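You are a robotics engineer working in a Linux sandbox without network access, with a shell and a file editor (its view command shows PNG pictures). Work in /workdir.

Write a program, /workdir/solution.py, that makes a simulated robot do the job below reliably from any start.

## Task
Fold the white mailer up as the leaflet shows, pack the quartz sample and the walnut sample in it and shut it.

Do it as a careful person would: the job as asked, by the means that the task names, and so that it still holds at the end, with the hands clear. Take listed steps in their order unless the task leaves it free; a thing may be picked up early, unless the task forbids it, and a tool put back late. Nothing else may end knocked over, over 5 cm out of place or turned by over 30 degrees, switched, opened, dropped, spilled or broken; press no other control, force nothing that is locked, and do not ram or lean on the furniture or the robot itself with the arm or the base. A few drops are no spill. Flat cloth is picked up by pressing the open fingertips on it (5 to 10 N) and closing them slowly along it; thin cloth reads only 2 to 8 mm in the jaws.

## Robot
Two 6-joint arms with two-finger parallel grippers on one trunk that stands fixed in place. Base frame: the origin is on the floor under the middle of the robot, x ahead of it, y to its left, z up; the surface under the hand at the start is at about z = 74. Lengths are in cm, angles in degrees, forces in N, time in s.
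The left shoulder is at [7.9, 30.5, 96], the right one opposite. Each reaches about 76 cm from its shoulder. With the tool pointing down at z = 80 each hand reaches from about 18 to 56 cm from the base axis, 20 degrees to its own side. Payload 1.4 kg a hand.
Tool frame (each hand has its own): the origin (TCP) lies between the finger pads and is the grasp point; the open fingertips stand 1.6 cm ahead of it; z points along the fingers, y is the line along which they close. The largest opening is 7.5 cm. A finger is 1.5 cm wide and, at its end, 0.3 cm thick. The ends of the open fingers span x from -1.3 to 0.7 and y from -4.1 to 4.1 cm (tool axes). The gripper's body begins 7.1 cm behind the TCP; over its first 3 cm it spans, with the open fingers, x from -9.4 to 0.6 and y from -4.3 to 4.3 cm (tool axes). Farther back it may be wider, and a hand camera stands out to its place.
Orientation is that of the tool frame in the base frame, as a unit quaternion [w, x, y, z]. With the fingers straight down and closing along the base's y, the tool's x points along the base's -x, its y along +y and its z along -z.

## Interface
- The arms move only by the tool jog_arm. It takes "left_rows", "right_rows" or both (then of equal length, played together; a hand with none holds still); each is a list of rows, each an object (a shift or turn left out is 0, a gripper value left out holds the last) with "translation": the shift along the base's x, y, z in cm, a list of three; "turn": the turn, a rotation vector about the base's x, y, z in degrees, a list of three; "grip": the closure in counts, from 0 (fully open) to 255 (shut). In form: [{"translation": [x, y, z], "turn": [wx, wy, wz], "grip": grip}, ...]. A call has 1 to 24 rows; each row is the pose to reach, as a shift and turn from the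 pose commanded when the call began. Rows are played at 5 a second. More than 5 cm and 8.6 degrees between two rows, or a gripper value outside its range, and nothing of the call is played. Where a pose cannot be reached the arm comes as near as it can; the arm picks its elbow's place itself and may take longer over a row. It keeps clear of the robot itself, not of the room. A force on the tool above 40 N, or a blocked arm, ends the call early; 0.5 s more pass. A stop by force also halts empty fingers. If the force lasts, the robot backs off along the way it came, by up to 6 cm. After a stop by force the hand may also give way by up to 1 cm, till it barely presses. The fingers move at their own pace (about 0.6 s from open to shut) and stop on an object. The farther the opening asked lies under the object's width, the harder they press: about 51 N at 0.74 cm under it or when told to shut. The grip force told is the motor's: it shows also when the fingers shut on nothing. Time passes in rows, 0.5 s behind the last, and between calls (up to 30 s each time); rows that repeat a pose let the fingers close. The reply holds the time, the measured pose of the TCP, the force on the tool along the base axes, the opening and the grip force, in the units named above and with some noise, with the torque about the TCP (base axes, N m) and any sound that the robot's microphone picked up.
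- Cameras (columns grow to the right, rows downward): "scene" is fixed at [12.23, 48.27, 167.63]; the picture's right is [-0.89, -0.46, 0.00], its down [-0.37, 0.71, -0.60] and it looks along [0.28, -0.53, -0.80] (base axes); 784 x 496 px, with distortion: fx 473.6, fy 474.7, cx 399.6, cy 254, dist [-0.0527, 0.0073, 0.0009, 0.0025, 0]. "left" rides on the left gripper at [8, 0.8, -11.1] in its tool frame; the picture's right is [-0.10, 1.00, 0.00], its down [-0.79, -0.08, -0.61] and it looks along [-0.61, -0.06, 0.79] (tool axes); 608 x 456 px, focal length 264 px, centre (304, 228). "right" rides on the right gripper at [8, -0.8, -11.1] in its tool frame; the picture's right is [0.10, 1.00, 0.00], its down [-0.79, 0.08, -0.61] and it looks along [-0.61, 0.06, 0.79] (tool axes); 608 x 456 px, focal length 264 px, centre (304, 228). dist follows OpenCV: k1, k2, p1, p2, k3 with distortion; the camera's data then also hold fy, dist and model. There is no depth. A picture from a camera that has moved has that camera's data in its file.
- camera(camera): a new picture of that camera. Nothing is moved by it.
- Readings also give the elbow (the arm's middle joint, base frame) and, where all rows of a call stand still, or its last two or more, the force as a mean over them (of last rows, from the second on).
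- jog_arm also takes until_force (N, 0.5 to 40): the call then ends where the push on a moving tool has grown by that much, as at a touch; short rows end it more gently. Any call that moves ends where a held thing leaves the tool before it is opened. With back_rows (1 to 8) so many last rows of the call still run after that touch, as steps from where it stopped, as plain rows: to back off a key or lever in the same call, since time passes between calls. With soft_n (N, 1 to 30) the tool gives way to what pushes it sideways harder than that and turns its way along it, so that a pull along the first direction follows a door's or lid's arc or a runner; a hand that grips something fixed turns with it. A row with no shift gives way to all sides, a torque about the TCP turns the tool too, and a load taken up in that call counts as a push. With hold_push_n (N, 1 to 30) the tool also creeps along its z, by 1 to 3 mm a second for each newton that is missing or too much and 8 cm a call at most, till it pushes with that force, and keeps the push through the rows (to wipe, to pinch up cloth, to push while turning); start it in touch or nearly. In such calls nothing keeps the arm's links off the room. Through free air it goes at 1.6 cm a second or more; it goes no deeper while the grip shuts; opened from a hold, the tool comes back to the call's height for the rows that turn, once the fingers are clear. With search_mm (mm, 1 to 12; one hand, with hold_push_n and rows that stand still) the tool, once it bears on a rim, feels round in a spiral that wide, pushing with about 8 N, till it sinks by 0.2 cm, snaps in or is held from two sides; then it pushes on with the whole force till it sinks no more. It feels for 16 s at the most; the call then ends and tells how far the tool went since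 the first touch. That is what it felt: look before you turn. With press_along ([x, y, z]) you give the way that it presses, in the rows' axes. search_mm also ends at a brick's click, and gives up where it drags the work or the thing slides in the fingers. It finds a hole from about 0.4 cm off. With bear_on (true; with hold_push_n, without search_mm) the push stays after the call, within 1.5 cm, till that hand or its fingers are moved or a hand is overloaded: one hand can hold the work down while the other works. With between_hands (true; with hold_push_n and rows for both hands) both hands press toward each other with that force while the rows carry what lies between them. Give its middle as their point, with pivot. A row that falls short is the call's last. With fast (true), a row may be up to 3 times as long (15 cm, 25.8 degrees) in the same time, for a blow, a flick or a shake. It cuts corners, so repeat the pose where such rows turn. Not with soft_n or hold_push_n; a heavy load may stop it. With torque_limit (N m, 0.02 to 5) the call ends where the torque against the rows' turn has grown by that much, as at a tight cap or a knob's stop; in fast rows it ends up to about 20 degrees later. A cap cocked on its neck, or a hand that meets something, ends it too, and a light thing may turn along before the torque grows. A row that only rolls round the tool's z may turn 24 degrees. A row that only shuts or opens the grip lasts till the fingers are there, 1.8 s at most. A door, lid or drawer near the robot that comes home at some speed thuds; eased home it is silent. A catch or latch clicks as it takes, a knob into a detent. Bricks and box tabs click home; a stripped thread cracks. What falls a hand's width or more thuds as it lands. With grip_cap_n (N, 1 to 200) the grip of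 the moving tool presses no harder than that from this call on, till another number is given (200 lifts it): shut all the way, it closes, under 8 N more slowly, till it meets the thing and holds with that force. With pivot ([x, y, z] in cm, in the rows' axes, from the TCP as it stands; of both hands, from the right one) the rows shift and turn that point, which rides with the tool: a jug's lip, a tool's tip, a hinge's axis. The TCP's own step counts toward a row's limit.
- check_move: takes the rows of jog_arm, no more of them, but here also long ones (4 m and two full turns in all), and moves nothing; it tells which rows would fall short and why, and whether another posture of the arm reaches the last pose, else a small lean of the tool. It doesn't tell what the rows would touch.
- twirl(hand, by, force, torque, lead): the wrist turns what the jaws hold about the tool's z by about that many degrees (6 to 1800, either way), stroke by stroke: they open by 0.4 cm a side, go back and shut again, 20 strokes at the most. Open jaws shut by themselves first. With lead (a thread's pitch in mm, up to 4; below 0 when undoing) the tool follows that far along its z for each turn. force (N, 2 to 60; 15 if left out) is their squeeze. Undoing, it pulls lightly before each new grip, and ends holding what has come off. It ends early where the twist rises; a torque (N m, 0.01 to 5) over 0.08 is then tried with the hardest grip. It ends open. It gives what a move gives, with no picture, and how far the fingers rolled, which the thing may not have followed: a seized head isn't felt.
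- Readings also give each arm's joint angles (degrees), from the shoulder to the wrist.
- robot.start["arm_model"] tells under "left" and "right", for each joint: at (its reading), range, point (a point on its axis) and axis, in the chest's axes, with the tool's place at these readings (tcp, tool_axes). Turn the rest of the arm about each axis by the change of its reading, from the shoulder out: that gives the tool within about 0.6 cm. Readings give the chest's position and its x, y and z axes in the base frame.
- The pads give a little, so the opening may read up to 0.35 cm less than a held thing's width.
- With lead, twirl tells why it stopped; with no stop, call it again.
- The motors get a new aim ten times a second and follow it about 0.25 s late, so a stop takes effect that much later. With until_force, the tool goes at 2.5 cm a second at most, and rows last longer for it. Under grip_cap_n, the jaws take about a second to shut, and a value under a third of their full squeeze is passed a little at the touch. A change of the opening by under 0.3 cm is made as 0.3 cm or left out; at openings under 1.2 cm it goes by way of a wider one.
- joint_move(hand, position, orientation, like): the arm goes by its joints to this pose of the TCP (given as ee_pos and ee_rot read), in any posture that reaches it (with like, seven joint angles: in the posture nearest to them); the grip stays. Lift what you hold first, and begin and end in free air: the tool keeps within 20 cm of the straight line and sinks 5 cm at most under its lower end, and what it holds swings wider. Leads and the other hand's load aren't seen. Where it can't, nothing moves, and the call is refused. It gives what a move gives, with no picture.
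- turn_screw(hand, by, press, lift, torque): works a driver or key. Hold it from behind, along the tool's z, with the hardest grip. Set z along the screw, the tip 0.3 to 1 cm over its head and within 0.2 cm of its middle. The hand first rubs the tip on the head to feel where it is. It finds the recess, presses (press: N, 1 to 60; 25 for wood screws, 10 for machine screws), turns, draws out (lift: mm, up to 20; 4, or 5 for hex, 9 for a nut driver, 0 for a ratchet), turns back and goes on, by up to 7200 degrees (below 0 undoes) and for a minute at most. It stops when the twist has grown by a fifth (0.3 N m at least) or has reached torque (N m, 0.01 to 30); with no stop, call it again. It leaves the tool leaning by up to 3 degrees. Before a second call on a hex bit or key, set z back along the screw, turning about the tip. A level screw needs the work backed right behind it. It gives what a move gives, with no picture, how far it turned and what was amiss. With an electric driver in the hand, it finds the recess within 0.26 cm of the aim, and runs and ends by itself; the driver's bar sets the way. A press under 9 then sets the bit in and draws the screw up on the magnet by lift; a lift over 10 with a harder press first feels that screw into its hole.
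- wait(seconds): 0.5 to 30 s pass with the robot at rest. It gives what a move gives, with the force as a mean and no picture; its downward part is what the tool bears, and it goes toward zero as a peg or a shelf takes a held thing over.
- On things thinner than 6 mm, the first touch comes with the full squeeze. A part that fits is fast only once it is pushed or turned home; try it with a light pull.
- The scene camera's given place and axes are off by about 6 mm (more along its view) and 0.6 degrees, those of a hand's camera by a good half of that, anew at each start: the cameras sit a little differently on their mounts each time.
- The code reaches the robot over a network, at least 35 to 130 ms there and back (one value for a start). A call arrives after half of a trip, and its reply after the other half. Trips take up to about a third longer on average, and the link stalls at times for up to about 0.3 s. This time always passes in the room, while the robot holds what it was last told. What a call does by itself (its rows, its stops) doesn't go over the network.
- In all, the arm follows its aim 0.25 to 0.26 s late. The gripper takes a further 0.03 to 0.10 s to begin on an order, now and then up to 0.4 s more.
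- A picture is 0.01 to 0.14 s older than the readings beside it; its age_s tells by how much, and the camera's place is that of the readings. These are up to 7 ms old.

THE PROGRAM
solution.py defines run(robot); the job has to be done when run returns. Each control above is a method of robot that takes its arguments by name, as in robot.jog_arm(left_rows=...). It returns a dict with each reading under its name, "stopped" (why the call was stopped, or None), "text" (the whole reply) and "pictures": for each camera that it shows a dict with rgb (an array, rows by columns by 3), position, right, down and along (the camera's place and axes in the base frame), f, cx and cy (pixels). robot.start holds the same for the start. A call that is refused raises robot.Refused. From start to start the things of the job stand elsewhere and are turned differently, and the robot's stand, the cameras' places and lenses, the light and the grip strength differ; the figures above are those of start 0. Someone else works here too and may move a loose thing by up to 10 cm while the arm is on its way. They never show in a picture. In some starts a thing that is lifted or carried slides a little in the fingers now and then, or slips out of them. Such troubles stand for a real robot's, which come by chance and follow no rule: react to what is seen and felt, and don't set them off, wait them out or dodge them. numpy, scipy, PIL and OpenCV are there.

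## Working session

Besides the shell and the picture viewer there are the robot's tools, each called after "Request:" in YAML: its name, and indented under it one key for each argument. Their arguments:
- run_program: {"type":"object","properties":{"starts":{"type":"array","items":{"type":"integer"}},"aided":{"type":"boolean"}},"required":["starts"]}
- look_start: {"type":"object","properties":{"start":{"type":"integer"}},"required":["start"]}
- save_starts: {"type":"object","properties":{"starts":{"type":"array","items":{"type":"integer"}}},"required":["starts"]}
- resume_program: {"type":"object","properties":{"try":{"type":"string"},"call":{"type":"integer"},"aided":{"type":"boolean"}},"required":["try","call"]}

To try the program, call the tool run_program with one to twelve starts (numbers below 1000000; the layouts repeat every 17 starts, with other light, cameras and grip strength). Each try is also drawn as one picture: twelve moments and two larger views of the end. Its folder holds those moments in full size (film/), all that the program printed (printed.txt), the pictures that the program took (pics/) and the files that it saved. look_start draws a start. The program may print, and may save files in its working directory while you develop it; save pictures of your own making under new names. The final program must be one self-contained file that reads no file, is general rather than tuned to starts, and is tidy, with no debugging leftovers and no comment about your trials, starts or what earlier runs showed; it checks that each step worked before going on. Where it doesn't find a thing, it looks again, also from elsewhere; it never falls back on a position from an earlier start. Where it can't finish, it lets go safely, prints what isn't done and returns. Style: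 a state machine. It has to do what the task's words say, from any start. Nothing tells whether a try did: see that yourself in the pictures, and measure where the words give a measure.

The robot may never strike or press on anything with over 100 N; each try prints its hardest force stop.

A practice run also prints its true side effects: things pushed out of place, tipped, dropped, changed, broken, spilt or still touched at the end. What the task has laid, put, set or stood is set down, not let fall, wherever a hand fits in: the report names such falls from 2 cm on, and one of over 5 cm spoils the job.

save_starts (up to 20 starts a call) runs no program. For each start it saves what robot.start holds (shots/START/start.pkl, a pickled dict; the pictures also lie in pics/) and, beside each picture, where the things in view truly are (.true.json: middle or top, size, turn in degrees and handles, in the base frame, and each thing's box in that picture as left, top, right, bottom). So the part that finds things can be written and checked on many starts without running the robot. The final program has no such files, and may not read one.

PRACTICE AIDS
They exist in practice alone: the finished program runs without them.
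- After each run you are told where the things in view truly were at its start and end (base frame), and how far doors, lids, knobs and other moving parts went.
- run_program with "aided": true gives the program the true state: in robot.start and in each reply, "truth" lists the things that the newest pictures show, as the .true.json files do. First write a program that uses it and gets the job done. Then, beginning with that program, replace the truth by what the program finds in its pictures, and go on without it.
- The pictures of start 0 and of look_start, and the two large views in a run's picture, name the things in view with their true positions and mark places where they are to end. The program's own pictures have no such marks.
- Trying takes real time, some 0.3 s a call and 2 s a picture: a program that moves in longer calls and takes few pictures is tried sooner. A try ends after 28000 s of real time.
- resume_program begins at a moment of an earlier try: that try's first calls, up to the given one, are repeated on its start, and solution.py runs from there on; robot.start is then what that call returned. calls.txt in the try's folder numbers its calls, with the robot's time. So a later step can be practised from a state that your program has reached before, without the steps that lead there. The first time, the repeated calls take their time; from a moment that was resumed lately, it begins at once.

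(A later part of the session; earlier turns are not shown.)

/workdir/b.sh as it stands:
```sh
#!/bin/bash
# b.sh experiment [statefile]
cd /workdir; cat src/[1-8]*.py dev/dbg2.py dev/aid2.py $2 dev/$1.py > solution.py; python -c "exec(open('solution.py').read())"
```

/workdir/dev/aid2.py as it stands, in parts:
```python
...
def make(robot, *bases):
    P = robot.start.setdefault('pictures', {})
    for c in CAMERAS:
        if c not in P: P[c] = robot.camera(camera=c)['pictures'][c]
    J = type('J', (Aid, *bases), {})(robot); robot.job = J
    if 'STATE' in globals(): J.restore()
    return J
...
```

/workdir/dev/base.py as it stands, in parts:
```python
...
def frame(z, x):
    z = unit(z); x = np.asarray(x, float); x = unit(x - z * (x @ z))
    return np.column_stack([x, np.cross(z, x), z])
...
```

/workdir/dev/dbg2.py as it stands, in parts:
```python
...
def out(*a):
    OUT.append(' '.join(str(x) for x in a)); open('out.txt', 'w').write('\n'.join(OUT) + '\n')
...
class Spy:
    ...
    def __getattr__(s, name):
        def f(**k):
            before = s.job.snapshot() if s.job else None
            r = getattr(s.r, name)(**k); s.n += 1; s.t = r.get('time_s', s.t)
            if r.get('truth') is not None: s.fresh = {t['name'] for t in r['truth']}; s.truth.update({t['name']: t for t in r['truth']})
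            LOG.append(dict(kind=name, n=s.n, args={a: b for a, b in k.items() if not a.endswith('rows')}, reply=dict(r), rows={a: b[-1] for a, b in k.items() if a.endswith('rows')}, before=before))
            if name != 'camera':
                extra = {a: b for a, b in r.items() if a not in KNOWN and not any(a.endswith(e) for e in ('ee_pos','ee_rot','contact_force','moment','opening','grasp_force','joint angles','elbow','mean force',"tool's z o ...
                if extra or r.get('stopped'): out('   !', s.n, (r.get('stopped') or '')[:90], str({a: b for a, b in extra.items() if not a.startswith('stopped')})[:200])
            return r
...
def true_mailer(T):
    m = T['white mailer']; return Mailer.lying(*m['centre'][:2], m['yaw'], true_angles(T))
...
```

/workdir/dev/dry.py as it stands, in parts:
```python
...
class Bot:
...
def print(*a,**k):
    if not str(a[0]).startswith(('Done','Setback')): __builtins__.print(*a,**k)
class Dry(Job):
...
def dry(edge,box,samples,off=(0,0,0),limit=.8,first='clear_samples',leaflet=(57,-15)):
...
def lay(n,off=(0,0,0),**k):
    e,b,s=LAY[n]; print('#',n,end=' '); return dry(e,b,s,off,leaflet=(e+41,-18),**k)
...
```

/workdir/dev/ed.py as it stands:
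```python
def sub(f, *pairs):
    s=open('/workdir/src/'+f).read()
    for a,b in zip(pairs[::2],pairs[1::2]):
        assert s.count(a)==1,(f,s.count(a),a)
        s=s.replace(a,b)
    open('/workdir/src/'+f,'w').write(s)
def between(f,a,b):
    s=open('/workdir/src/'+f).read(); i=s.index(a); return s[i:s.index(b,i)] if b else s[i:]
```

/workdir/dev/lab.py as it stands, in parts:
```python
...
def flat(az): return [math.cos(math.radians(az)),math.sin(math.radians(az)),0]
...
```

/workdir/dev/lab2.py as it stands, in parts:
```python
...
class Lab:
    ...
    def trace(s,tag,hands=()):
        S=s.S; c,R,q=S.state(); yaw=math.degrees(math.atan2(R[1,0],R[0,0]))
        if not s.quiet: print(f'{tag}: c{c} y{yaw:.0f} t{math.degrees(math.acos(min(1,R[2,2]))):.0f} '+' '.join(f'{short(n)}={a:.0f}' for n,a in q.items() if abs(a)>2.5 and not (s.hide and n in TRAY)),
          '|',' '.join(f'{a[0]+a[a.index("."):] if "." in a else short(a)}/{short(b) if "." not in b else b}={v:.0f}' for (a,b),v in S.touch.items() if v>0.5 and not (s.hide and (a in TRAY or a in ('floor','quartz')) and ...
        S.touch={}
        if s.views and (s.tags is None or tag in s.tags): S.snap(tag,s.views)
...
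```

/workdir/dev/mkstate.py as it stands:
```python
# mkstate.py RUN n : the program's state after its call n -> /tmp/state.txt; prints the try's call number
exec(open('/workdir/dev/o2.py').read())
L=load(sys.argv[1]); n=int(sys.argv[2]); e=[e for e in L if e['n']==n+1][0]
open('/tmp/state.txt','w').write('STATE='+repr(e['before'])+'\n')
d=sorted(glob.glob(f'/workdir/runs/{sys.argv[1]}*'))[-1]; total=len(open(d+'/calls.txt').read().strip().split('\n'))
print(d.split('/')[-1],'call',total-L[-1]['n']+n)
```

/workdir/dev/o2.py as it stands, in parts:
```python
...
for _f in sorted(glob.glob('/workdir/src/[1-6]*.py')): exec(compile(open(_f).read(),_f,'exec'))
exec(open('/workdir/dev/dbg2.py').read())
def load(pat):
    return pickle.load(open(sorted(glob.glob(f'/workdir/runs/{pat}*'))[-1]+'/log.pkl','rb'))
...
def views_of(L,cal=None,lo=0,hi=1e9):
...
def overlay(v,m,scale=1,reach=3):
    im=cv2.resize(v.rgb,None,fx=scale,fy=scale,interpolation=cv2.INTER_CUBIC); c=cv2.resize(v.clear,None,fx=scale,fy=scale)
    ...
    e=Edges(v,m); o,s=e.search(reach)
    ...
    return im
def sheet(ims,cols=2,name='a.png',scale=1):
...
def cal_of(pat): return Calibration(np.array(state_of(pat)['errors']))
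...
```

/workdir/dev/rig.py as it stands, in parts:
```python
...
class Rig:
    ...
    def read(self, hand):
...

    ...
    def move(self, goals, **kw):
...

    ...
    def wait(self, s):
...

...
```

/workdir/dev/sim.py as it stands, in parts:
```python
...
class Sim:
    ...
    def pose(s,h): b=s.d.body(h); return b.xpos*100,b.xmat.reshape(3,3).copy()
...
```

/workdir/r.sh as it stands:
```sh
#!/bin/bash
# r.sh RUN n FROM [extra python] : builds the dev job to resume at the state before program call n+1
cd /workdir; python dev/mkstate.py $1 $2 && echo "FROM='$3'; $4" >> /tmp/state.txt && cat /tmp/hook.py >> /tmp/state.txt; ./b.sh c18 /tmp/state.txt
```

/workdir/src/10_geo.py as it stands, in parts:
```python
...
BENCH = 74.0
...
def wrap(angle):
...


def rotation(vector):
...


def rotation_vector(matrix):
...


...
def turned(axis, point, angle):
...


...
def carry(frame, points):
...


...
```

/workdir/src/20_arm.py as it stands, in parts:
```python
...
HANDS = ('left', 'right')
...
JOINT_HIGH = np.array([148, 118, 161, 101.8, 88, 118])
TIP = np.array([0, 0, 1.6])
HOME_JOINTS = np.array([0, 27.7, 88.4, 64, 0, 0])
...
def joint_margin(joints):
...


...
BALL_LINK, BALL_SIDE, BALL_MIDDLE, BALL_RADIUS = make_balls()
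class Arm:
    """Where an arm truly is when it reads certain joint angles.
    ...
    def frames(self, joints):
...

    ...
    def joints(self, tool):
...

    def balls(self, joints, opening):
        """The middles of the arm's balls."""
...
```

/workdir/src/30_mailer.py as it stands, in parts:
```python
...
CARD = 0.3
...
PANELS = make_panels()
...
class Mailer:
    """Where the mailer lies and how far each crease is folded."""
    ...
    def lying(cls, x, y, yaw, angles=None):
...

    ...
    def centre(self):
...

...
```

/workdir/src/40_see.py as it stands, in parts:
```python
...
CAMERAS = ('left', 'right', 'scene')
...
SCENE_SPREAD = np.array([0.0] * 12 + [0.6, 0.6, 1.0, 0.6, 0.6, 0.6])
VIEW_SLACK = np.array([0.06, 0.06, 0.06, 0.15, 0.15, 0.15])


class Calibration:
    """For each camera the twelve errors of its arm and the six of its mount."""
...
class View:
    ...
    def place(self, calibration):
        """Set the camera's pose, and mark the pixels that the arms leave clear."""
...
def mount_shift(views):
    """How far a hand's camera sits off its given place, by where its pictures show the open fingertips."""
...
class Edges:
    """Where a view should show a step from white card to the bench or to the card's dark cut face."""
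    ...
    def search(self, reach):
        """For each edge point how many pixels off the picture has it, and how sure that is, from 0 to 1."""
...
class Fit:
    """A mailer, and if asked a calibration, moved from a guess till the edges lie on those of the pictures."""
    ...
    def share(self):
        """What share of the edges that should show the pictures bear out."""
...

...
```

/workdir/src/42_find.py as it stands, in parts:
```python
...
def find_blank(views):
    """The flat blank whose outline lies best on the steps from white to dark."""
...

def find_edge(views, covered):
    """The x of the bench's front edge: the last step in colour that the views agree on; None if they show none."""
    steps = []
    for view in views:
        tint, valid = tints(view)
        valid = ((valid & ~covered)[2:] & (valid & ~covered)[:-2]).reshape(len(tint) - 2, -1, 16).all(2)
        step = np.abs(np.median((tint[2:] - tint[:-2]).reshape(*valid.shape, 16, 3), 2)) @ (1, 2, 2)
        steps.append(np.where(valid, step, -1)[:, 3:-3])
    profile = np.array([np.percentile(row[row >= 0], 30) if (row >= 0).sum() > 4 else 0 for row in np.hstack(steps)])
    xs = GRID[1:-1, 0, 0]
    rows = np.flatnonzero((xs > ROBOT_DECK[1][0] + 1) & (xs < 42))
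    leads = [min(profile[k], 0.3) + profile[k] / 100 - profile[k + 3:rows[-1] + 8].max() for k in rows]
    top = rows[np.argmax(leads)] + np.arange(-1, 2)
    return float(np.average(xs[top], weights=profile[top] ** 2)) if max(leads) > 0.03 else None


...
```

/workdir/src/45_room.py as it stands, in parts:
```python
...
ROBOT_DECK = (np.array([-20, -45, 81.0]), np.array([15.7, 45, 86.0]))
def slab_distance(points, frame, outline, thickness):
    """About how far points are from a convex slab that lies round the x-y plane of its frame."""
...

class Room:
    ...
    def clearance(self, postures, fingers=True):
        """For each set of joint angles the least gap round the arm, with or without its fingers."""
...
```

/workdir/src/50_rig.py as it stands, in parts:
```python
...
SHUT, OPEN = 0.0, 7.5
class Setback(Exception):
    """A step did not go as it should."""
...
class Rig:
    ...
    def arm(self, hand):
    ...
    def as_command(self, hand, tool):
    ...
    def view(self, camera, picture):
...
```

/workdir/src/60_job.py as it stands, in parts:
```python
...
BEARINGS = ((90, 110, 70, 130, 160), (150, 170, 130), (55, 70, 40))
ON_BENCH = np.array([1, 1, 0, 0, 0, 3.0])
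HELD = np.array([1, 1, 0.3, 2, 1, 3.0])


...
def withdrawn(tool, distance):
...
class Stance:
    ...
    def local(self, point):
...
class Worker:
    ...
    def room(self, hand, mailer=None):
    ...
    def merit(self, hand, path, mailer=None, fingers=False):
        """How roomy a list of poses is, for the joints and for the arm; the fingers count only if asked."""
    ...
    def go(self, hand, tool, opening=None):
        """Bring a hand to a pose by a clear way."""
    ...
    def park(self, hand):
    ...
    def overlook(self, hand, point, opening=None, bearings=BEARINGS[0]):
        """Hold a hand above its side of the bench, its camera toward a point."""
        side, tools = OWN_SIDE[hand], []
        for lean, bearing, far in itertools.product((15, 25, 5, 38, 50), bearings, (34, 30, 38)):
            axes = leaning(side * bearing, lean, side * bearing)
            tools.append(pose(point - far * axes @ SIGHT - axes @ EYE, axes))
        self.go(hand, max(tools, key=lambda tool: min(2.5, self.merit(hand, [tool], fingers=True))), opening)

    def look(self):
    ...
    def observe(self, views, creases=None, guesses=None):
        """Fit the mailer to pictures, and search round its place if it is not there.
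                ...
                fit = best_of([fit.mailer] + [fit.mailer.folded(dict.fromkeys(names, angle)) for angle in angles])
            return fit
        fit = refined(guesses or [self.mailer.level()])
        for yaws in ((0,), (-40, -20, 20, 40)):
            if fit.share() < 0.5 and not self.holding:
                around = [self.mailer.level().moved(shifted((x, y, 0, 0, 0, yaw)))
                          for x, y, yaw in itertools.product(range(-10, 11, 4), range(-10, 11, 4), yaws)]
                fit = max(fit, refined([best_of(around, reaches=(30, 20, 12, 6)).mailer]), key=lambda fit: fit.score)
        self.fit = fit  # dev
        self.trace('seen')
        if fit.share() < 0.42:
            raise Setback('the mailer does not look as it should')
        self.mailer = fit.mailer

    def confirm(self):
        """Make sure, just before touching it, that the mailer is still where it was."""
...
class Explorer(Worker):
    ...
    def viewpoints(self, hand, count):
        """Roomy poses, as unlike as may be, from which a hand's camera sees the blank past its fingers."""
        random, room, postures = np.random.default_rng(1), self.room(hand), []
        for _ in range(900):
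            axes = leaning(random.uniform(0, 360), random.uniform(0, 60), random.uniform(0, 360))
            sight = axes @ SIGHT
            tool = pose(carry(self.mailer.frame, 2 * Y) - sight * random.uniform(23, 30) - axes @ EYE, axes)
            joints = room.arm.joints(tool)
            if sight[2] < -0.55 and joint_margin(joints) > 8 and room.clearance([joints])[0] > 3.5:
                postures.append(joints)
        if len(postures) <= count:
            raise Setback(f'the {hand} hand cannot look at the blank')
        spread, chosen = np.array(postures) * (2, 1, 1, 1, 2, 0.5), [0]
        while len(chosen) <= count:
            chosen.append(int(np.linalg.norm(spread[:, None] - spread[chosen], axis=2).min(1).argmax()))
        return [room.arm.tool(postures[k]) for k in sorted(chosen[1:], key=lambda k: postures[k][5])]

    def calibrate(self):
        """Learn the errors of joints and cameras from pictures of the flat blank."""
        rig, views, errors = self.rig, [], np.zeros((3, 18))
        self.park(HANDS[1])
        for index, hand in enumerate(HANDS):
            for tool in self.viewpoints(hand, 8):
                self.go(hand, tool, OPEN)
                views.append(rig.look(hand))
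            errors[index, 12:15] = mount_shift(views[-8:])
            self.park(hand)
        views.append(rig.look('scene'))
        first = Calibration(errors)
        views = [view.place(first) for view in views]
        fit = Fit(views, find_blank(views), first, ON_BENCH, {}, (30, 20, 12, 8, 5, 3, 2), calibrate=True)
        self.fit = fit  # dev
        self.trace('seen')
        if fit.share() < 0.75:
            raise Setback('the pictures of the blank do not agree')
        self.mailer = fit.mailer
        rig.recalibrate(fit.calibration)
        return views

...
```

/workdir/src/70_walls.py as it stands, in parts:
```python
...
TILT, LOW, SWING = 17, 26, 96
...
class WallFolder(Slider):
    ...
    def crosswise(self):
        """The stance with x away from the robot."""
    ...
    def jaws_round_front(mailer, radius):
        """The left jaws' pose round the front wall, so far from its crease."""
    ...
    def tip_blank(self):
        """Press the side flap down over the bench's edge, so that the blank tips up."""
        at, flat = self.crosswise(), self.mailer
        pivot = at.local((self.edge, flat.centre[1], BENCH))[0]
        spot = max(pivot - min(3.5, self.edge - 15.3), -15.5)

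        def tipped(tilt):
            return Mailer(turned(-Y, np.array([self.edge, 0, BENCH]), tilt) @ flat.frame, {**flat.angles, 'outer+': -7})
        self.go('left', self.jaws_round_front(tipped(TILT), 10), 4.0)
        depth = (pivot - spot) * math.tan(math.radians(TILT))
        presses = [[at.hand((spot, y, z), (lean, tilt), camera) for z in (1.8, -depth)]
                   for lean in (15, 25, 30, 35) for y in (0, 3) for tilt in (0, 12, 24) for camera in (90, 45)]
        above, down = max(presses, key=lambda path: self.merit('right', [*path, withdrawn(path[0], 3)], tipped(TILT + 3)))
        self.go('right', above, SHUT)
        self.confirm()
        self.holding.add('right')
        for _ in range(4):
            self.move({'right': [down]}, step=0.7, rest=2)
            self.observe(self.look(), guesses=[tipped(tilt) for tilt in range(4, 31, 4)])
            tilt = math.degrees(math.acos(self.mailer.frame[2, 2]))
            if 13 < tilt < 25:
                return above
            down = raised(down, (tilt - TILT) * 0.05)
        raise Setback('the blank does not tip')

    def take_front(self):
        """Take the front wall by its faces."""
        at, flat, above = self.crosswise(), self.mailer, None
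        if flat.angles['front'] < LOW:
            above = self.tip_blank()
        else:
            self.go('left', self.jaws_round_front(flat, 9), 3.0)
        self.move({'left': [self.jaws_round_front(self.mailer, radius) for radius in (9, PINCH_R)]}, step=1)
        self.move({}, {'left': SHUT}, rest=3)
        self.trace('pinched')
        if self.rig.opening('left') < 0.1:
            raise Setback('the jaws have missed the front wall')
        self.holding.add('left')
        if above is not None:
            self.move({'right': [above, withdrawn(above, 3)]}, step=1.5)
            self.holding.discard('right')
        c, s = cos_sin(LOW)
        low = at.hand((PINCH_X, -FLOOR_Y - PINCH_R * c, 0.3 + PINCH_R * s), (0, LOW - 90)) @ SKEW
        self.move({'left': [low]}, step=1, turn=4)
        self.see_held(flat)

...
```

```bash
cd /workdir; python - <<'E'
exec(open('dev/ed.py').read())
sub('60_job.py',
"""            if sight[2] < -0.55 and joint_margin(joints) > 8 and room.clearance([joints])[0] > 3.5:
""","""            if sight[2] < -0.55 and joint_margin(joints) > 8 and joints[2] > 36 and room.clearance([joints])[0] > 3.5:
""",
between('60_job.py',"        rig, views, errors = self.rig, [], np.zeros((3, 18))","        self.fit = fit  # dev\n        self.trace('seen')\n        if fit.share() < 0.75"),
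"""        rig, views = self.rig, []
        self.park(HANDS[1])
        for hand in HANDS:
            for tool in self.viewpoints(hand, 8):
                self.go(hand, tool, OPEN)
                rig.wait(0.5)
                views.append(rig.look(hand))
            self.park(hand)
        views.append(rig.look('scene'))
        fit = fit_calibration(views)
""")
s=open('src/42_find.py').read()
s=s.replace('''def find_edge(views''','''def fit_calibration(views):
    """The flat blank and the errors of joints and cameras; each arm's are sought from several offsets of its wrist."""
    errors = np.zeros((3, 18))
    own = [[view for view in views if view.camera == camera] for camera in CAMERAS]
    errors[:2, 12:15] = [mount_shift(some) for some in own[:2]]
    blank = find_blank([view.place(Calibration(errors)) for view in views])
    for index in range(len(HANDS)):
        fits = []
        for offsets in itertools.product((0, -5, 5), repeat=2):
            errors[index, [3, 5]] = offsets
            fits.append(Fit(own[index] + own[2], blank, Calibration(errors), ON_BENCH, {}, (25, 15, 8, 4), calibrate=True))
            if fits[-1].share() > 0.85:
                break
        best = max(fits, key=lambda fit: fit.score)
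        blank, errors[index, [3, 5]] = best.mailer, best.calibration.errors[index, [3, 5]]
    start = Calibration(errors)
    return Fit([view.place(start) for view in views], blank, start, ON_BENCH, {}, (20, 12, 8, 5, 3, 2), calibrate=True)


def find_edge(views''')
open('src/42_find.py','w').write(s)
sub('60_job.py',"""ON_BENCH = np.array([1, 1, 0, 0, 0, 3.0])
HELD = np.array([1, 1, 0.3, 2, 1, 3.0])
""","")
sub('40_see.py',"VIEW_SLACK = np.array([0.06, 0.06, 0.06, 0.15, 0.15, 0.15])\n","""VIEW_SLACK = np.array([0.06, 0.06, 0.06, 0.15, 0.15, 0.15])
ON_BENCH = np.array([1, 1, 0, 0, 0, 3.0])
HELD = np.array([1, 1, 0.3, 2, 1, 3.0])
""")
E
cat > /tmp/t5.py <<'E'
exec(open('/workdir/dev/o2.py').read())
for pat in ('058_start25','058_start19','050_start10','050_start13','050_start2','050_start3'):
    L=load(pat); W=views_of(L,None,0,230 if pat=='058_start25' else 60)
    cams=''.join(v.camera[0] for v in W)
    for m in re.finditer('l{8}r{8}s',cams):
        V=W[m.start():m.end()]; t=time.time(); f=fit_calibration(V); T=true_mailer(V[-1].truth)
        print(pat,f'{f.share():.2f} {time.time()-t:.0f}s',(f.mailer.centre-T.centre).round(2),round(wrap(f.mailer.yaw-T.yaw),1),f.calibration.errors[:2,:6].round(1).tolist(),[round(float(Edges(v,f.mailer).search(2)[1].mean()),1) for v in V if Edges(v,f.mailer).search(2)[1].mean()<.8])
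E
python /tmp/t5.py
```

```text
058_start25 0.86 12s [-0.04 -0.04 0] 0.0 [[-0.3, 0.5, 0.4, 6.3, -0.0, -5.3], [-0.1, 0.2, 0.3, -1.8, 0.4, 4.6]] [0.0, 0.1]
058_start25 0.94 11s [-0.03 -0.08 0] -0.0 [[-0.4, 0.3, 0.3, 6.5, 0.1, -5.4], [-0.1, 0.2, 0.2, -1.8, 0.4, 4.7]] [0.6]
058_start25 0.94 10s [0 -0.12 0] -0.0 [[-0.5, 0.1, -0.0, 7.1, 0.1, -5.7], [-0.2, 0.2, 0.3, -1.7, 0.4, 4.8]] [0.5, 0.8]
058_start25 0.86 12s [-0.04 -0.05 0] 0.0 [[-0.4, 0.4, 0.4, 6.4, -0.0, -5.3], [-0.1, 0.2, 0.3, -1.7, 0.4, 4.8]] [0.0, 0.1]
058_start19 0.95 5s [0.01 -0.11 0] 0.3 [[0.1, 0.3, -0.1, 4.8, 0.2, 2.1], [-0.1, 0.2, -0.0, 0.7, 0.1, -1.3]] []
050_start10 0.93 6s [-0.02 0.07 0] -0.2 [[-0.5, 0.1, -0.0, -0.2, 1.8, 5.7], [-0.5, 0.1, 0.6, 0.7, 2.1, 1.5]] [0.8]
050_start13 0.89 5s [-0.07 -0.17 0] -0.2 [[0.1, -0.1, 0.2, -1.4, 0.1, -2.2], [0.3, -0.2, 0.5, -0.6, -0.7, 2.5]] [0.8]
050_start2 0.90 12s [-0 0.01 0] 0.3 [[-0.1, 0.2, -0.0, 4.8, 0.0, 0.8], [-0.1, -0.0, 0.1, 0.8, 0.3, -1.4]] [0.8, 0.8, 0.8]
050_start3 0.94 5s [-0.05 0 0] -0.1 [[-0.1, 0.0, -0.4, -1.4, -0.8, -1.9], [-0.3, -0.2, 0.3, 1.2, 0.3, 3.6]] []
```

```bash
cd /workdir; cat > dev/c19.py <<'E'
def main(robot):
    J = make(robot, Job); rig = J.rig; J.edge = 18.4; J.mailer = Mailer.lying(30.1, 18, 181); at = J.crosswise()
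    rig.move({'left': [pose((30, 50, 98), np.diag([-1., 1, -1]))]})
    rig.move({'right': [pose((34, 0, 95), rotation(Z*50) @ np.diag([-1., 1, -1]))]})
    first = True
    for camera, lean, tilt in itertools.product((90, 60, 120, 180), (15, 25, 30, 35, 40), (0, 12, 24)):
        res = []
        for z in (1.8, -1.0):
            xs = 20.2 - .3 * np.arange(23)
            tools = [at.hand((-6, 3, z + 6), (lean, tilt), camera)] + [at.hand((x - 30.1, 3, z), (lean, tilt), camera) for x in xs]
            s = rig.command['right']; C = [rig.as_command('right', t) for t in tools]
            r = robot.check_move(right_rows=[{'translation': (c[:3, 3] - s[:3, 3]).tolist(), 'turn': rotation_vector(c[:3, :3] @ s[:3, :3].T).tolist(), 'grip': 255} for c in C])
            if first: out(r['text'][:700]); first = False
            m = re.findall(r'rows? (\d+)', r['text']); k = min(map(int, m)) if m else 25
            x = xs[min(k - 3, 22)] if k > 2 else 99
            q = rig.arm('right').joints(at.hand((min(x, 25) - 30.1, 3, z), (lean, tilt), camera)); B = rig.arm('right').balls(q, 0)
            d = np.linalg.norm(np.maximum(np.maximum(ROBOT_DECK[0] - B, B - ROBOT_DECK[1]), 0), axis=-1) - BALL_RADIUS
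            res.append(f"{x:.1f}({d.min():.1f} b{d.argmin()}{'' if 'body' in r['text'] else ' nb'})")
        out('*', camera, lean, tilt, *res)
E
python - <<'E'
s=open('/workdir/dev/dbg2.py').read()
s=s.replace("if name != 'camera':","if name not in ('camera', 'check_move'):")
open('/workdir/dev/dbg2.py','w').write(s)
E
./b.sh c19
```

```text
(no output)
```

Request:
run_program:
  starts: [2]
  aided: true

```text
start 2: the program ran to its end; ended at 10 s after 125 calls; force stops 0; side effects: none; picture: runs/059_start2/film.png
truly, at the start (base frame, cm): white mailer middle [53.5, 13.6, 74.1], turned 126.0 degrees; quartz sample middle [28.4, 30.8, 74.9], turned 176.0 degrees; white mailer inside top [53.2, 13.4, 74.3], turned 126.0 degrees; walnut sample middle [45.6, -16.3, 74.9], turned 115.0 degrees; white mailer tuck flap middle [32.8, -1.7, 74.1], turned to -0.0 degrees (shut 90.0, open 0.0); white mailer lid middle [39.5, 3.2, 74.1], turned to -0.0 degrees (shut 90.0, open 0.0); white mailer right lid wing middle [32.9, 12.1, 74.1], turned to 0.0 degrees (shut 90.0, open 0.0); white mailer left lid wing middle [46.0, -5.6, 74.1], turned to 0.0 degrees (shut 90.0, open 0.0); white mailer right inner wall middle [41.7, 29.6, 74.1], turned to 0.0 degrees (shut 90.0, open 0.0); white mailer right back ear middle [39.5, 18.1, 74.1], turned to 0.0 degrees (shut 90.0, open 0.0); white mailer right wall top middle [43.8, 26.9, 74.1], turned to 0.0 degrees (shut 90.0, open 0.0); white mailer right outer wall middle [45.8, 24.1, 74.1], turned to -0.0 degrees (shut 90.0, open 0.0); white mailer back wall middle [46.4, 8.4, 74.1], turned to -0.0 degrees (shut 90.0, open 0.0); white mailer left back ear middle [53.7, -1.2, 74.1], turned to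 0.0 degrees (shut 90.0, open 0.0); white mailer right front ear middle [53.4, 28.4, 74.1], turned to -0.0 degrees (shut 90.0, open 0.0); white mailer left outer wall middle [61.3, 3.1, 74.1], turned to -0.0 degrees (shut 90.0, open 0.0)
truly, at the end (base frame, cm): white mailer middle [53.5, 13.6, 74.1], turned 126.0 degrees; quartz sample middle [28.4, 30.8, 74.9], turned 176.0 degrees; white mailer inside top [53.2, 13.4, 74.3], turned 126.0 degrees; walnut sample middle [45.6, -16.3, 74.9], turned 115.0 degrees; white mailer tuck flap middle [32.8, -1.7, 74.1], turned to -0.0 degrees (shut 90.0, open 0.0); white mailer lid middle [39.5, 3.2, 74.1], turned to -0.0 degrees (shut 90.0, open 0.0); white mailer right lid wing middle [32.9, 12.1, 74.1], turned to 0.0 degrees (shut 90.0, open 0.0); white mailer left lid wing middle [46.0, -5.6, 74.1], turned to 0.0 degrees (shut 90.0, open 0.0); white mailer back wall middle [46.4, 8.4, 74.1], turned to -0.0 degrees (shut 90.0, open 0.0); white mailer right back ear middle [39.5, 18.1, 74.1], turned to 0.0 degrees (shut 90.0, open 0.0); white mailer left back ear middle [53.7, -1.2, 74.1], turned to 0.0 degrees (shut 90.0, open 0.0); white mailer right inner wall middle [41.7, 29.6, 74.1], turned to 0.0 degrees (shut 90.0, open 0.0); white mailer right outer wall middle [45.8, 24.1, 74.1], turned to -0.0 degrees (shut 90.0, open 0.0); white mailer left outer wall middle [61.3, 3.1, 74.1], turned to -0.0 degrees (shut 90.0, open 0.0); white mailer right wall top middle [43.8, 26.9, 74.1], turned to 0.0 degrees (shut 90.0, open 0.0); white mailer left wall top middle [63.3, 0.3, 74.1], turned to 0.0 degrees (shut 90.0, open 0.0)
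truly, parts that move: white mailer tuck flap turns from 90 (shut) to 0 (open) degrees: -0 at the start, -0 to -0 on the way, -0 at the end; white mailer lid turns from 90 (shut) to 0 (open) degrees: -0 at the start, -0 to -0 on the way, -0 at the end; white mailer right lid wing turns from 90 (shut) to 0 (open) degrees: 0 at the start, 0 to 0 on the way, 0 at the end; white mailer left lid wing turns from 90 (shut) to 0 (open) degrees: 0 at the start, 0 to 0 on the way, 0 at the end; white mailer right inner wall turns from 90 (shut) to 0 (open) degrees: 0 at the start, 0 to 0 on the way, 0 at the end; white mailer right back ear turns from 90 (shut) to 0 (open) degrees: 0 at the start, 0 to 0 on the way, 0 at the end; white mailer right wall top turns from 90 (shut) to 0 (open) degrees: 0 at the start, 0 to 0 on the way, 0 at the end; white mailer right outer wall turns from 90 (shut) to 0 (open) degrees: -0 at the start, -0 to -0 on the way, -0 at the end
```

```bash
cd /workdir; cat $(ls -d runs/* | tail -1)/out.txt
```

```text
right hand would fall short: row 1, 2, 3, 4, 5, 6, 7, 8, 9, 10, 11, 12, 13, 14, 15, 16, 17, 18, 19, 20, 21, 22, 23, 24 (row 1: joint 4 at its end (1 is at the shoulder); short by 0.7 cm and 2.0 degrees; no clear posture reaches the last pose from here)
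* 90 15 0 99.0(5.6 b71 nb) 99.0(5.5 b71)
* 90 15 12 99.0(6.2 b71) 99.0(6.1 b71)
* 90 15 24 99.0(6.6 b71) 99.0(6.5 b71)
* 90 25 0 99.0(5.5 b71 nb) 99.0(5.4 b71 nb)
* 90 25 12 19.6(3.5 b51) 19.3(3.2 b51)
* 90 25 24 19.6(3.4 b51) 19.3(3.1 b51)
* 90 30 0 99.0(5.5 b71 nb) 99.0(5.4 b74 nb)
* 90 30 12 19.6(4.3 b51) 18.7(3.4 b51)
* 90 30 24 19.6(4.2 b51) 19.0(3.6 b51)
* 90 35 0 99.0(5.5 b71 nb) 99.0(5.1 b74 nb)
* 90 35 12 99.0(5.5 b71 nb) 18.4(3.9 b51)
* 90 35 24 19.3(4.6 b51) 18.4(3.7 b51)
* 90 40 0 99.0(5.4 b71 nb) 99.0(4.8 b74 nb)
* 90 40 12 99.0(5.5 b71 nb) 99.0(5.0 b74 nb)
* 90 40 24 19.3(5.0 b3) 17.8(3.9 b51)
* 60 15 0 99.0(3.7 b35) 99.0(3.7 b35)
* 60 15 12 99.0(4.4 b35) 99.0(4.1 b35)
* 60 15 24 99.0(4.5 b35) 99.0(4.0 b35)
* 60 25 0 99.0(4.9 b35 nb) 99.0(4.8 b35 nb)
* 60 25 12 99.0(6.0 b71) 99.0(6.0 b71)
* 60 25 24 99.0(6.5 b71) 99.0(6.3 b35)
* 60 30 0 99.0(5.4 b35 nb) 99.0(5.3 b35 nb)
* 60 30 12 20.2(3.3 b15) 99.0(5.5 b71)
* 60 30 24 99.0(6.4 b71) 99.0(6.3 b71)
* 60 35 0 99.0(5.5 b71 nb) 99.0(5.4 b71 nb)
* 60 35 12 99.0(5.5 b71 nb) 19.9(3.6 b35)
* 60 35 24 19.6(3.8 b15) 19.9(3.7 b35)
* 60 40 0 99.0(5.5 b71 nb) 99.0(5.1 b74 nb)
* 60 40 12 99.0(5.5 b71 nb) 99.0(5.3 b74 nb)
* 60 40 24 19.3(4.2 b8) 18.7(3.8 b35)
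* 120 15 0 99.0(5.6 b71 nb) 99.0(5.5 b71)
* 120 15 12 19.9(2.1 b59) 19.9(1.3 b59)
* 120 15 24 19.9(0.7 b59) 19.9(0.6 b59)
* 120 25 0 99.0(5.5 b71 nb) 99.0(5.4 b74 nb)
* 120 25 12 19.3(3.8 b59) 18.7(2.6 b59)
* 120 25 24 19.3(2.3 b59) 18.7(1.7 b59)
* 120 30 0 99.0(5.5 b71 nb) 99.0(5.1 b74 nb)
* 120 30 12 19.3(4.5 b51) 18.4(3.6 b59)
* 120 30 24 19.3(3.5 b59) 18.4(2.6 b59)
* 120 35 0 99.0(5.4 b71 nb) 99.0(4.8 b74 nb)
* 120 35 12 99.0(5.5 b71 nb) 18.1(4.1 b51)
* 120 35 24 19.0(4.4 b59) 17.8(3.2 b59)
* 120 40 0 99.0(5.3 b74 nb) 99.0(4.5 b74 nb)
* 120 40 12 99.0(5.4 b71 nb) 99.0(4.7 b74 nb)
* 120 40 24 19.0(4.8 b3) 17.5(4.1 b59)
* 180 15 0 99.0(4.7 b59 nb) 15.7(0.5 b59)
* 180 15 12 16.6(1.6 b6) 15.7(0.1 b59)
* 180 15 24 16.6(1.6 b6) 99.0(2.3 b59)
* 180 25 0 99.0(5.5 b71 nb) 99.0(4.4 b59 nb)
* 180 25 12 99.0(5.8 b71 nb) 14.8(0.7 b59)
* 180 25 24 16.6(2.3 b6) 15.4(-0.4 b59)
* 180 30 0 99.0(5.4 b71 nb) 99.0(4.8 b74 nb)
* 180 30 12 99.0(5.4 b71 nb) 99.0(4.8 b74 nb)
* 180 30 24 16.3(2.4 b6) 14.8(-0.3 b59)
* 180 35 0 99.0(5.2 b73 nb) 99.0(4.4 b74 nb)
* 180 35 12 99.0(5.2 b73 nb) 99.0(4.5 b74 nb)
* 180 35 24 99.0(5.8 b71 nb) 14.5(-0.2 b59)
* 180 40 0 99.0(4.9 b74 nb) 99.0(4.0 b74 nb)
* 180 40 12 99.0(4.9 b73 nb) 99.0(4.1 b74 nb)
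* 180 40 24 99.0(4.9 b73 nb) 99.0(4.1 b74 nb)
```

```bash
cd /workdir; cat > /tmp/t6.py <<'E'
exec(open('/workdir/dev/o2.py').read())
L=load('059_start2'); C=[e for e in L if e['kind']=='check_move']
keys=[(c,l,t,z) for c,l,t in itertools.product((90, 60, 120, 180), (15, 25, 30, 35, 40), (0, 12, 24)) for z in (1.8,-1)]
for k,e in zip(keys,C):
    if k[0] in(90,180) and k[1] in (25,35) and k[2]>0: print(k,re.sub(r'(row \d+), [\d, ]*, (\d+)',r'\1..\2',e['reply']['text'])[22:230])
for pat,n in (('054_start10',11),('058_start19',123)):
    L=load(pat); e=[e for e in L if e['n']==n+1][0]; b=e['before']; T=np.array(b['target']['right']); print(pat,carry(T,TIP),T[:3,2],T[:3,0])
    a=Calibration(np.array(b['errors'])).arms['right']; q=a.joints(T); B=Arm('right',np.zeros(12)).balls(q,0); d=np.linalg.norm(np.maximum(np.maximum(ROBOT_DECK[0] - B, B - ROBOT_DECK[1]), 0), axis=-1) - BALL_RADIUS; print(q.round(),d.min(),d.argmin())
E
python /tmp/t6.py
```

```text
(90, 25, 12, 1.8) short: row 5..24 (row 5: the arm would meet the robot's body; short by 0.5 cm and 0.0 degrees; no clear posture reaches the last pose from here)
(90, 25, 12, -1) short: row 6..24 (row 6: the arm would meet the robot's body; short by 0.4 cm and 0.0 degrees; no clear posture reaches the last pose from here)
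(90, 25, 24, 1.8) short: row 5..24 (row 5: the arm would meet the robot's body; short by 0.5 cm and 0.0 degrees; no clear posture reaches the last pose from here)
(90, 25, 24, -1) short: row 6..24 (row 6: the arm would meet the robot's body; short by 0.5 cm and 0.0 degrees; no clear posture reaches the last pose from here)
(90, 35, 12, 1.8) short: row 1..24 (row 1: joint 4 at its end (1 is at the shoulder); short by 0.9 cm and 3.0 degrees; no clear posture reaches the last pose from here)
(90, 35, 12, -1) short: row 9..24 (row 9: the arm would meet the robot's body; short by 0.3 cm and 0.0 degrees; no clear posture reaches the last pose from here)
(90, 35, 24, 1.8) short: row 6..24 (row 6: the arm would meet the robot's body; short by 0.4 cm and 0.0 degrees; no clear posture reaches the last pose from here)
(90, 35, 24, -1) short: row 9..24 (row 9: the arm would meet the robot's body; short by 0.4 cm and 0.0 degrees; no clear posture reaches the last pose from here)
(180, 25, 12, 1.8) short: row 1..24 (row 1: joint 4 at its end (1 is at the shoulder); short by 15.9 cm and 41.0 degrees; no clear posture reaches the last pose from here)
(180, 25, 12, -1) short: row 21..24 (row 21: the arm would meet the robot's body; short by 0.6 cm and 0.0 degrees; no clear posture reaches the last pose from here)
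(180, 25, 24, 1.8) short: row 15..24 (row 15: the arm would meet the robot's body; short by 0.3 cm and 0.0 degrees; no clear posture reaches the last pose from here)
(180, 25, 24, -1) short: row 19..24 (row 19: the arm would meet the robot's body; short by 0.4 cm and 0.0 degrees; no clear posture reaches the last pose from here; it does with the tool turned by [0.0, 27.0, 13.0] degrees abo
(180, 35, 12, 1.8) short: row 1..24 (row 1: joint 4 at its end (1 is at the shoulder); short by 18.5 cm and 52.0 degrees; no clear posture reaches the last pose from here)
(180, 35, 12, -1) short: row 1, 24 (row 1: joint 4 at its end (1 is at the shoulder); short by 19.0 cm and 49.0 degrees; no clear posture reaches the last pose from here; it does with the tool turned by [0.0, 15.0, 3.0] degree
(180, 35, 24, 1.8) short: row 1..24 (row 1: joint 4 at its end (1 is at the shoulder); short by 16.7 cm and 47.0 degrees; no clear posture reaches the last pose from here)
(180, 35, 24, -1) short: row 22..24 (row 22: the arm would meet the robot's body; short by 0.4 cm and 0.0 degrees; no clear posture reaches the last pose from here; it does with the tool turned by [17.0, 24.0, -2.0] degrees ab
054_start10 [16 14.4 73.3] [-0.569 0.158 -0.807] [-0.074 -0.987 -0.141]
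[67 72 35 77 35 -25] 0.9575820840056337 51
058_start19 [16.2 14.7 76.5] [-0.548 0.168 -0.82] [-0.0817 -0.986 -0.147]
[66 68 36 79 35 -22] 1.0191820897890664 51
```

```bash
cd /workdir; python - <<'E'
exec(open('dev/ed.py').read())
sub('70_walls.py',between('70_walls.py',"        at, flat = self.crosswise(), self.mailer\n        pivot","    def take_front"),
'''        at, flat = self.crosswise(), self.mailer
        pivot = at.local((self.edge, flat.centre[1], BENCH))[0]
        lever = min(3.5, self.edge - ROBOT_DECK[1][0], pivot + 15.5)
        lean, camera = ((18, 0), 180) if self.edge < 21 else ((22, 12), 90)

        def tipped(tilt):
            return Mailer(turned(-Y, np.array([self.edge, 0, BENCH]), tilt) @ flat.frame, {**flat.angles, 'outer+': -7})

        def press(height):
            return at.hand((pivot - lever + max(0.0, height - 0.7) * 0.7, 2, height), lean, camera)
        self.go('left', self.jaws_round_front(tipped(TILT), 10), 4.0)
        self.go('right', press(2.5), SHUT)
        self.confirm()
        self.holding.add('right')
        self.move({'right': [press(0.7)]}, step=0.7)
        depth = lever * math.tan(math.radians(TILT))
        for _ in range(4):
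            self.rig.move({'right': [press(-depth)]}, step=0.7, rest=2)
            self.observe(self.look(), guesses=[tipped(tilt) for tilt in range(4, 31, 4)])
            tilt = math.degrees(math.acos(self.mailer.frame[2, 2]))
            if 12.5 < tilt < 25:
                return [press(0.7), press(5)]
            depth += (TILT - tilt) * 0.05
        raise Setback('the blank does not tip')

''',
"""        at, flat, above = self.crosswise(), self.mailer, None
        if flat.angles['front'] < LOW:
            above = self.tip_blank()
""","""        at, flat, way_off = self.crosswise(), self.mailer, []
        if flat.angles['front'] < LOW:
            way_off = self.tip_blank()
""",
"""        if above is not None:
            self.move({'right': [above, withdrawn(above, 3)]}, step=1.5)
""","""        if way_off:
            self.move({'right': way_off}, step=1.5)
""")
sub('60_job.py',
"""        self.go(hand, max(tools, key=lambda tool: min(2.5, self.merit(hand, [tool], fingers=True))), opening)
""","""        tools = [tool for tool in tools if self.rig.arm(hand).joints(tool)[2] > BENT_ELBOW] or tools
        self.go(hand, max(tools, key=lambda tool: min(2.5, self.merit(hand, [tool], fingers=True))), opening)
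""","joints[2] > 36","joints[2] > BENT_ELBOW")
sub('20_arm.py',"TIP = np.array","BENT_ELBOW = 36\nTIP = np.array")
E
cat > /tmp/t7.py <<'E'
exec(open('/workdir/dev/dry.py').read())
for n,off in ((2,(1,1,4)),(2,(-1,-1,-4)),(0,(1,1,4)),(0,(-1,-1,-4)),(8,(0,0,0)),(4,(1,1,4))): lay(n,off)
E
python /tmp/t7.py; ./r.sh 058_start19 121 take_front "MAXSB=2; UNTIL='raise_back'"
```

```text
# 2    take_front ['take_front:51', 'tip_blank:33', 'go:88']
   STOP SETBACK the right hand finds no clear way
edge 18.4 off (1, 1, 4): calls 51 pics 12 rows 360 cpu 5 tip_blank/go ldeck=0.7
# 2 edge 18.4 off (-1, -1, -4): calls 572 pics 165 rows 3801 cpu 51 slide_box/let_go lj6=0.5
# 0 edge 23.1 off (1, 1, 4): calls 593 pics 174 rows 3863 cpu 57 
# 0 edge 23.1 off (-1, -1, -4): calls 594 pics 174 rows 3964 cpu 59 slide_box/let_go lj6=0.5
# 8 edge 28.4 off (0, 0, 0): calls 506 pics 138 rows 3417 cpu 43 
# 4    take_front ['take_front:51', 'tip_blank:33', 'go:88']
   STOP SETBACK the right hand finds no clear way
edge 33.4 off (1, 1, 4): calls 71 pics 18 rows 483 cpu 7 
058_start19 call 121
```

```bash
cd /workdir; cat > /tmp/t1.py <<'E'
exec(open('/workdir/dev/dry.py').read())
bot=Bot(); J=Dry(bot); bot.job=J
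for edge,cy,cands in ((18.4,18,[(18,0,180),(18,6,180),(18,12,180),(18,12,150),(20,20,150),(18,20,180)]),(23.4,13.6,[(22,12,90),(22,24,90),(15,24,90)]),(28.4,12,[(22,12,90),(22,24,90),(15,24,90)]),(33.4,11,[(22,12,90),(22,24,90),(15,24,90),(8,24,90),(10,30,90)])):
  for lean,tilt,cam in cands:
    r=[]
    for dx,dy,dw in itertools.product((-1.1,1.1),(-2.5,2.5),(-5,5)):
        J.edge=edge; flat=J.mailer=Mailer.lying(edge+11.7+dx,cy+dy,181+dw); at=J.crosswise(); arm=J.rig.arm('right')
        pivot=at.local((edge,cy+dy,BENCH))[0]; lever=min(3.5,edge-15.7,pivot+15.5); depth=lever*.31+.3
        tip=Mailer(turned(-Y,np.array([edge,0,BENCH]),17)@flat.frame,{'outer+':-7})
        P=[at.hand((pivot-lever+max(0,z-.7)*.7,3,z),(lean,tilt),cam) for z in (2.5,-depth,4)]
        q=[arm.joints(t) for t in P]; B=np.array([arm.balls(j,0) for j in q])
        deck=(np.linalg.norm(np.maximum(np.maximum(ROBOT_DECK[0]-B,B-ROBOT_DECK[1]),0),axis=-1)-BALL_RADIUS).min()
        far=(BALL_LINK<6)|(BALL_MIDDLE[:,2]<-2)
        bl=min((slab_distance(B[1],f,PANELS[n].outline,CARD)-BALL_RADIUS)[far].min() for n,f in tip.frames().items())
        r.append((deck,bl,*map(joint_margin,q)))
    print(edge,lean,tilt,cam,np.min(r,0).round(1))
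E
python /tmp/t1.py; python - <<'E'
import time,numpy as np
t=time.time(); s=0
for i in range(10**7): s+=i
print(time.time()-t)
E
top -bn1 | head -12
```

```text
18.4 18 0 180 [  0.6  -0.4   5.5  15.  -10.1]
18.4 18 6 180 [ 0.5 -0.4 21.3 28.9 16.4]
18.4 18 12 180 [ 0.2 -0.6 32.9 40.2 28.6]
18.4 18 12 150 [-1.   0.1 28.6 35.4 23.9]
18.4 20 20 150 [-2.1 -0.  41.7 48.2 37.4]
18.4 18 20 180 [-0.5 -0.9 47.2 47.9 43.1]
23.4 22 12 90 [ 3.   1.3 25.4 33.2 20.6]
23.4 22 24 90 [ 2.8  1.1 45.2 53.1 40.8]
23.4 15 24 90 [ 1.7  1.5 53.9 61.7 49.7]
28.4 22 12 90 [ 6.1  1.3 17.7 26.3 11.8]
28.4 22 24 90 [ 6.5  1.1 37.4 45.5 32.7]
28.4 15 24 90 [ 6.6  1.5 47.7 55.6 43.3]
33.4 22 12 90 [  5.6   1.3 -10.2  10.1 -10.2]
33.4 22 24 90 [ 6.3  1.1 26.9 35.6 21.2]
33.4 15 24 90 [ 6.5  1.5 39.4 47.5 34.6]
33.4 8 24 90 [ 6.6  1.8 49.9 57.8 45.6]
33.4 10 30 90 [ 6.7  1.6 55.8 58.7 51.3]
1.4122202396392822
top - 03:05:43 up 40 min,  0 users,  load average: 0.78, 0.60, 0.33
Tasks: 78 total, 1 running, 77 sleep, 0 d-sleep, 0 stopped, 0 zombie
%Cpu(s):  0.0 us,  0.0 sy,  0.0 ni,100.0 id,  0.0 wa,  0.0 hi,  0.0 si,  0.0 st 
MiB Mem :   3984.7 total,   3386.5 free,    377.0 used,    442.6 buff/cache     
MiB Swap:      0.0 total,      0.0 free,      0.0 used.   3607.8 avail Mem 

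  PID USER      PR  NI    VIRT    RES    SHR S  %CPU  %MEM     TIME+ COMMAND
    1 root      10 -10   65004  12768  10036 S   0.0   0.3   0:14.47 process_a+
    2 root      20   0       0      0      0 S   0.0   0.0   0:00.00 kthreadd
    3 root      20   0       0      0      0 S   0.0   0.0   0:00.00 pool_work+
    4 root       0 -20       0      0      0 I   0.0   0.0   0:00.00 kworker/R+
    5 root       0 -20       0      0      0 I   0.0   0.0   0:00.00 kworker/R+
```

```bash
cd /workdir; python - <<'E'
exec(open('dev/ed.py').read())
sub('70_walls.py',"((18, 0), 180) if self.edge < 21 else ((22, 12), 90)","((18, 6), 180) if self.edge < 21 else ((20, 24), 90)",
"* 0.7, 2, height)","* 0.7, 3, height)","press(0.7), press(5)]","press(0.7), press(4)]")
E
./r.sh 058_start19 121 take_front "MAXSB=2; UNTIL='raise_back'"
```

```text
058_start19 call 121
```

Request:
resume_program:
  try: "058_start19"
  call: 121
  aided: true

```text
start 19: the program ran to its end; ended at 292 s after 33 calls; force stops 0; side effects: none; picture: runs/060_start19/film.png
truly, at the start (base frame, cm): white mailer middle [53.5, 13.6, 74.1], turned 126.0 degrees; quartz sample middle [28.4, 30.8, 74.9], turned 176.0 degrees; white mailer inside top [53.2, 13.4, 74.3], turned 126.0 degrees; walnut sample middle [45.6, -16.4, 74.9], turned 115.0 degrees; white mailer right back ear middle [39.5, 18.1, 74.1], turned to 0.0 degrees (shut 90.0, open 0.0); white mailer right inner wall middle [41.7, 29.6, 74.1], turned to 0.0 degrees (shut 90.0, open 0.0); white mailer right wall top middle [43.8, 26.9, 74.1], turned to 0.0 degrees (shut 90.0, open 0.0); white mailer right lid wing middle [32.9, 12.1, 74.1], turned to 0.0 degrees (shut 90.0, open 0.0); white mailer right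 outer wall middle [45.8, 24.1, 74.1], turned to -0.0 degrees (shut 90.0, open 0.0); white mailer right front ear middle [53.4, 28.4, 74.1], turned to -0.0 degrees (shut 90.0, open 0.0); white mailer back wall middle [46.4, 8.4, 74.1], turned to -0.0 degrees (shut 90.0, open 0.0); white mailer lid middle [39.5, 3.2, 74.1], turned to -0.0 degrees (shut 90.0, open 0.0); white mailer tuck flap middle [32.8, -1.7, 74.1], turned to -0.0 degrees (shut 90.0, open 0.0); white mailer front wall middle [60.6, 18.8, 74.1], turned to 0.0 degrees (shut 90.0, open 0.0); white mailer left lid wing middle [46.0, -5.7, 74.1], turned to 0.0 degrees (shut 90.0, open 0.0); mailer leaflet middle [68.8, -43.4, 87.3], turned -91.0 degrees
truly, at the end (base frame, cm): white mailer middle [30.5, 18.2, 74.2], turned -179.0 degrees; quartz sample middle [45.8, 49.7, 74.9], turned 178.0 degrees; white mailer inside top [30.5, 17.8, 74.3], turned -179.0 degrees; walnut sample middle [30.1, -49.5, 74.9], turned -179.0 degrees; white mailer right outer wall middle [17.5, 18.1, 74.2], turned to 0.0 degrees (shut 90.0, open 0.0); white mailer right back ear middle [18.5, 9.4, 74.2], turned to 0.1 degrees (shut 90.0, open 0.0); white mailer front wall middle [30.4, 27.0, 74.2], turned to -0.0 degrees (shut 90.0, open 0.0); white mailer right front ear middle [18.4, 26.8, 74.2], turned to 0.1 degrees (shut 90.0, open 0.0); white mailer back wall middle [30.5, 9.4, 74.1], turned to 0.0 degrees (shut 90.0, open 0.0); white mailer right lid wing middle [19.6, 0.6, 74.2], turned to 0.1 degrees (shut 90.0, open 0.0); white mailer left front ear middle [42.4, 27.0, 74.2], turned to 0.0 degrees (shut 90.0, open 0.0); white mailer lid middle [30.6, 0.8, 74.1], turned to 0.0 degrees (shut 90.0, open 0.0); white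 mailer left outer wall middle [43.5, 18.3, 74.2], turned to 0.0 degrees (shut 90.0, open 0.0); white mailer left wall top middle [46.9, 18.4, 74.2], turned to -0.0 degrees (shut 90.0, open 0.0); white mailer left back ear middle [42.5, 9.7, 74.2], turned to 0.1 degrees (shut 90.0, open 0.0); white mailer left inner wall middle [50.4, 18.4, 74.2], turned to 0.0 degrees (shut 90.0, open 0.0)
truly, parts that move: white mailer right back ear turns from 90 (shut) to 0 (open) degrees: 0 at the start, 0 to 0.1 on the way, 0.1 at the end; white mailer right inner wall turns from 90 (shut) to 0 (open) degrees: 0 at the start, 0 to 0 on the way, 0 at the end; white mailer right wall top turns from 90 (shut) to 0 (open) degrees: 0 at the start, 0 to 0.2 on the way, 0.1 at the end; white mailer right lid wing turns from 90 (shut) to 0 (open) degrees: 0 at the start, 0 to 0.1 on the way, 0.1 at the end; white mailer right outer wall turns from 90 (shut) to 0 (open) degrees: -0 at the start, -0 to -0 on the way, 0 at the end; white mailer right front ear turns from 90 (shut) to 0 (open) degrees: -0 at the start, -0 to 0.1 on the way, 0.1 at the end; white mailer back wall turns from 90 (shut) to 0 (open) degrees: -0 at the start, -0 to -0 on the way, 0 at the end; white mailer lid turns from 90 (shut) to 0 (open) degrees: -0 at the start, -0 to -0 on the way, 0 at the end
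Setback while trying to take hold of the front wall: a move was cut short.
Setback while trying to take hold of the front wall: a move was cut short.
```

```bash
cd /workdir; cut -c1-190 $(ls -d runs/* | tail -1)/out.txt
```

```text
[2 t=0 w12.2] *take_front: [30.5, 18.2, 74.2] y-179.0 t0 
SAVE 2
      seen [30.3 18.3 74.2] y-179.5 t0  (0.57 of 325)
[7 t=254] seen: [30.5, 18.2, 74.2] y-179.0 t0 
   ! 8  {'right hand out of reach, approached as far as the arm can': "row 2 (row 2: the arm would meet the robot's body; short by 0.3 cm and 0.0 degrees)"}
* ['take_front:1494', 'tip_blank:1479', 'move:1017']
[8 t=256 w12.7] *SETBACK a move was cut short: [30.5, 18.2, 74.2] y-179.0 t0  | l s[0.1 0 0] F[-0 -1 0] o4.0 | r s[0 0 0] F[0 -1 2] o0.0
      seen [30.3 18.1 74.2] y-179.6 t0  (0.78 of 467)
[19 t=273] seen: [30.5, 18.2, 74.2] y-179.0 t0 
[19 t=273 w13.5] *drag_blank: [30.5, 18.2, 74.2] y-179.0 t0 
SAVE 19
      seen [30.4 18.2 74.2] y-179.6 t0  (0.78 of 472)
[24 t=280] seen: [30.5, 18.2, 74.2] y-179.0 t0 
[24 t=280 w13.9] *take_front: [30.5, 18.2, 74.2] y-179.0 t0 
SAVE 24
      seen [30.3 18.3 74.2] y-179.5 t0  (0.58 of 327)
[29 t=290] seen: [30.5, 18.2, 74.2] y-179.0 t0 
   ! 30  {'right hand out of reach, approached as far as the arm can': "row 2 (row 2: the arm would meet the robot's body; short by 0.7 cm and 0.0 degrees)"}
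* ['take_front:1494', 'tip_blank:1479', 'move:1017']
[30 t=292 w14.4] *SETBACK a move was cut short: [30.5, 18.2, 74.2] y-179.0 t0  | l s[0 -0.1 0.1] F[-1 0 0] o4.0 | r s[0 0 0] F[0 -0 1] o0.0
FAIL RuntimeError('stop') ['run:2065', 't:2168']
```

```bash
cd /workdir; cat > /tmp/t8.py <<'E'
exec(open('/workdir/dev/o2.py').read())
L=load('060'); V=views_of(L,cal_of('060'),5,7); T=true_mailer(V[-1].truth)
f=Fit(V,T,cal_of('060'),ON_BENCH,{}); print(f.share(),[(len(Edges(v,f.mailer).points),Edges(v,f.mailer).search(2)[1].mean().round(2)) for v in V])
sheet([overlay(v,f.mailer) for v in V],3,scale=.7)
E
python /tmp/t8.py
```

```text
0.574024521973624 [(79, np.float64(0.92)), (93, np.float64(0.17)), (153, np.float64(0.68))]
```

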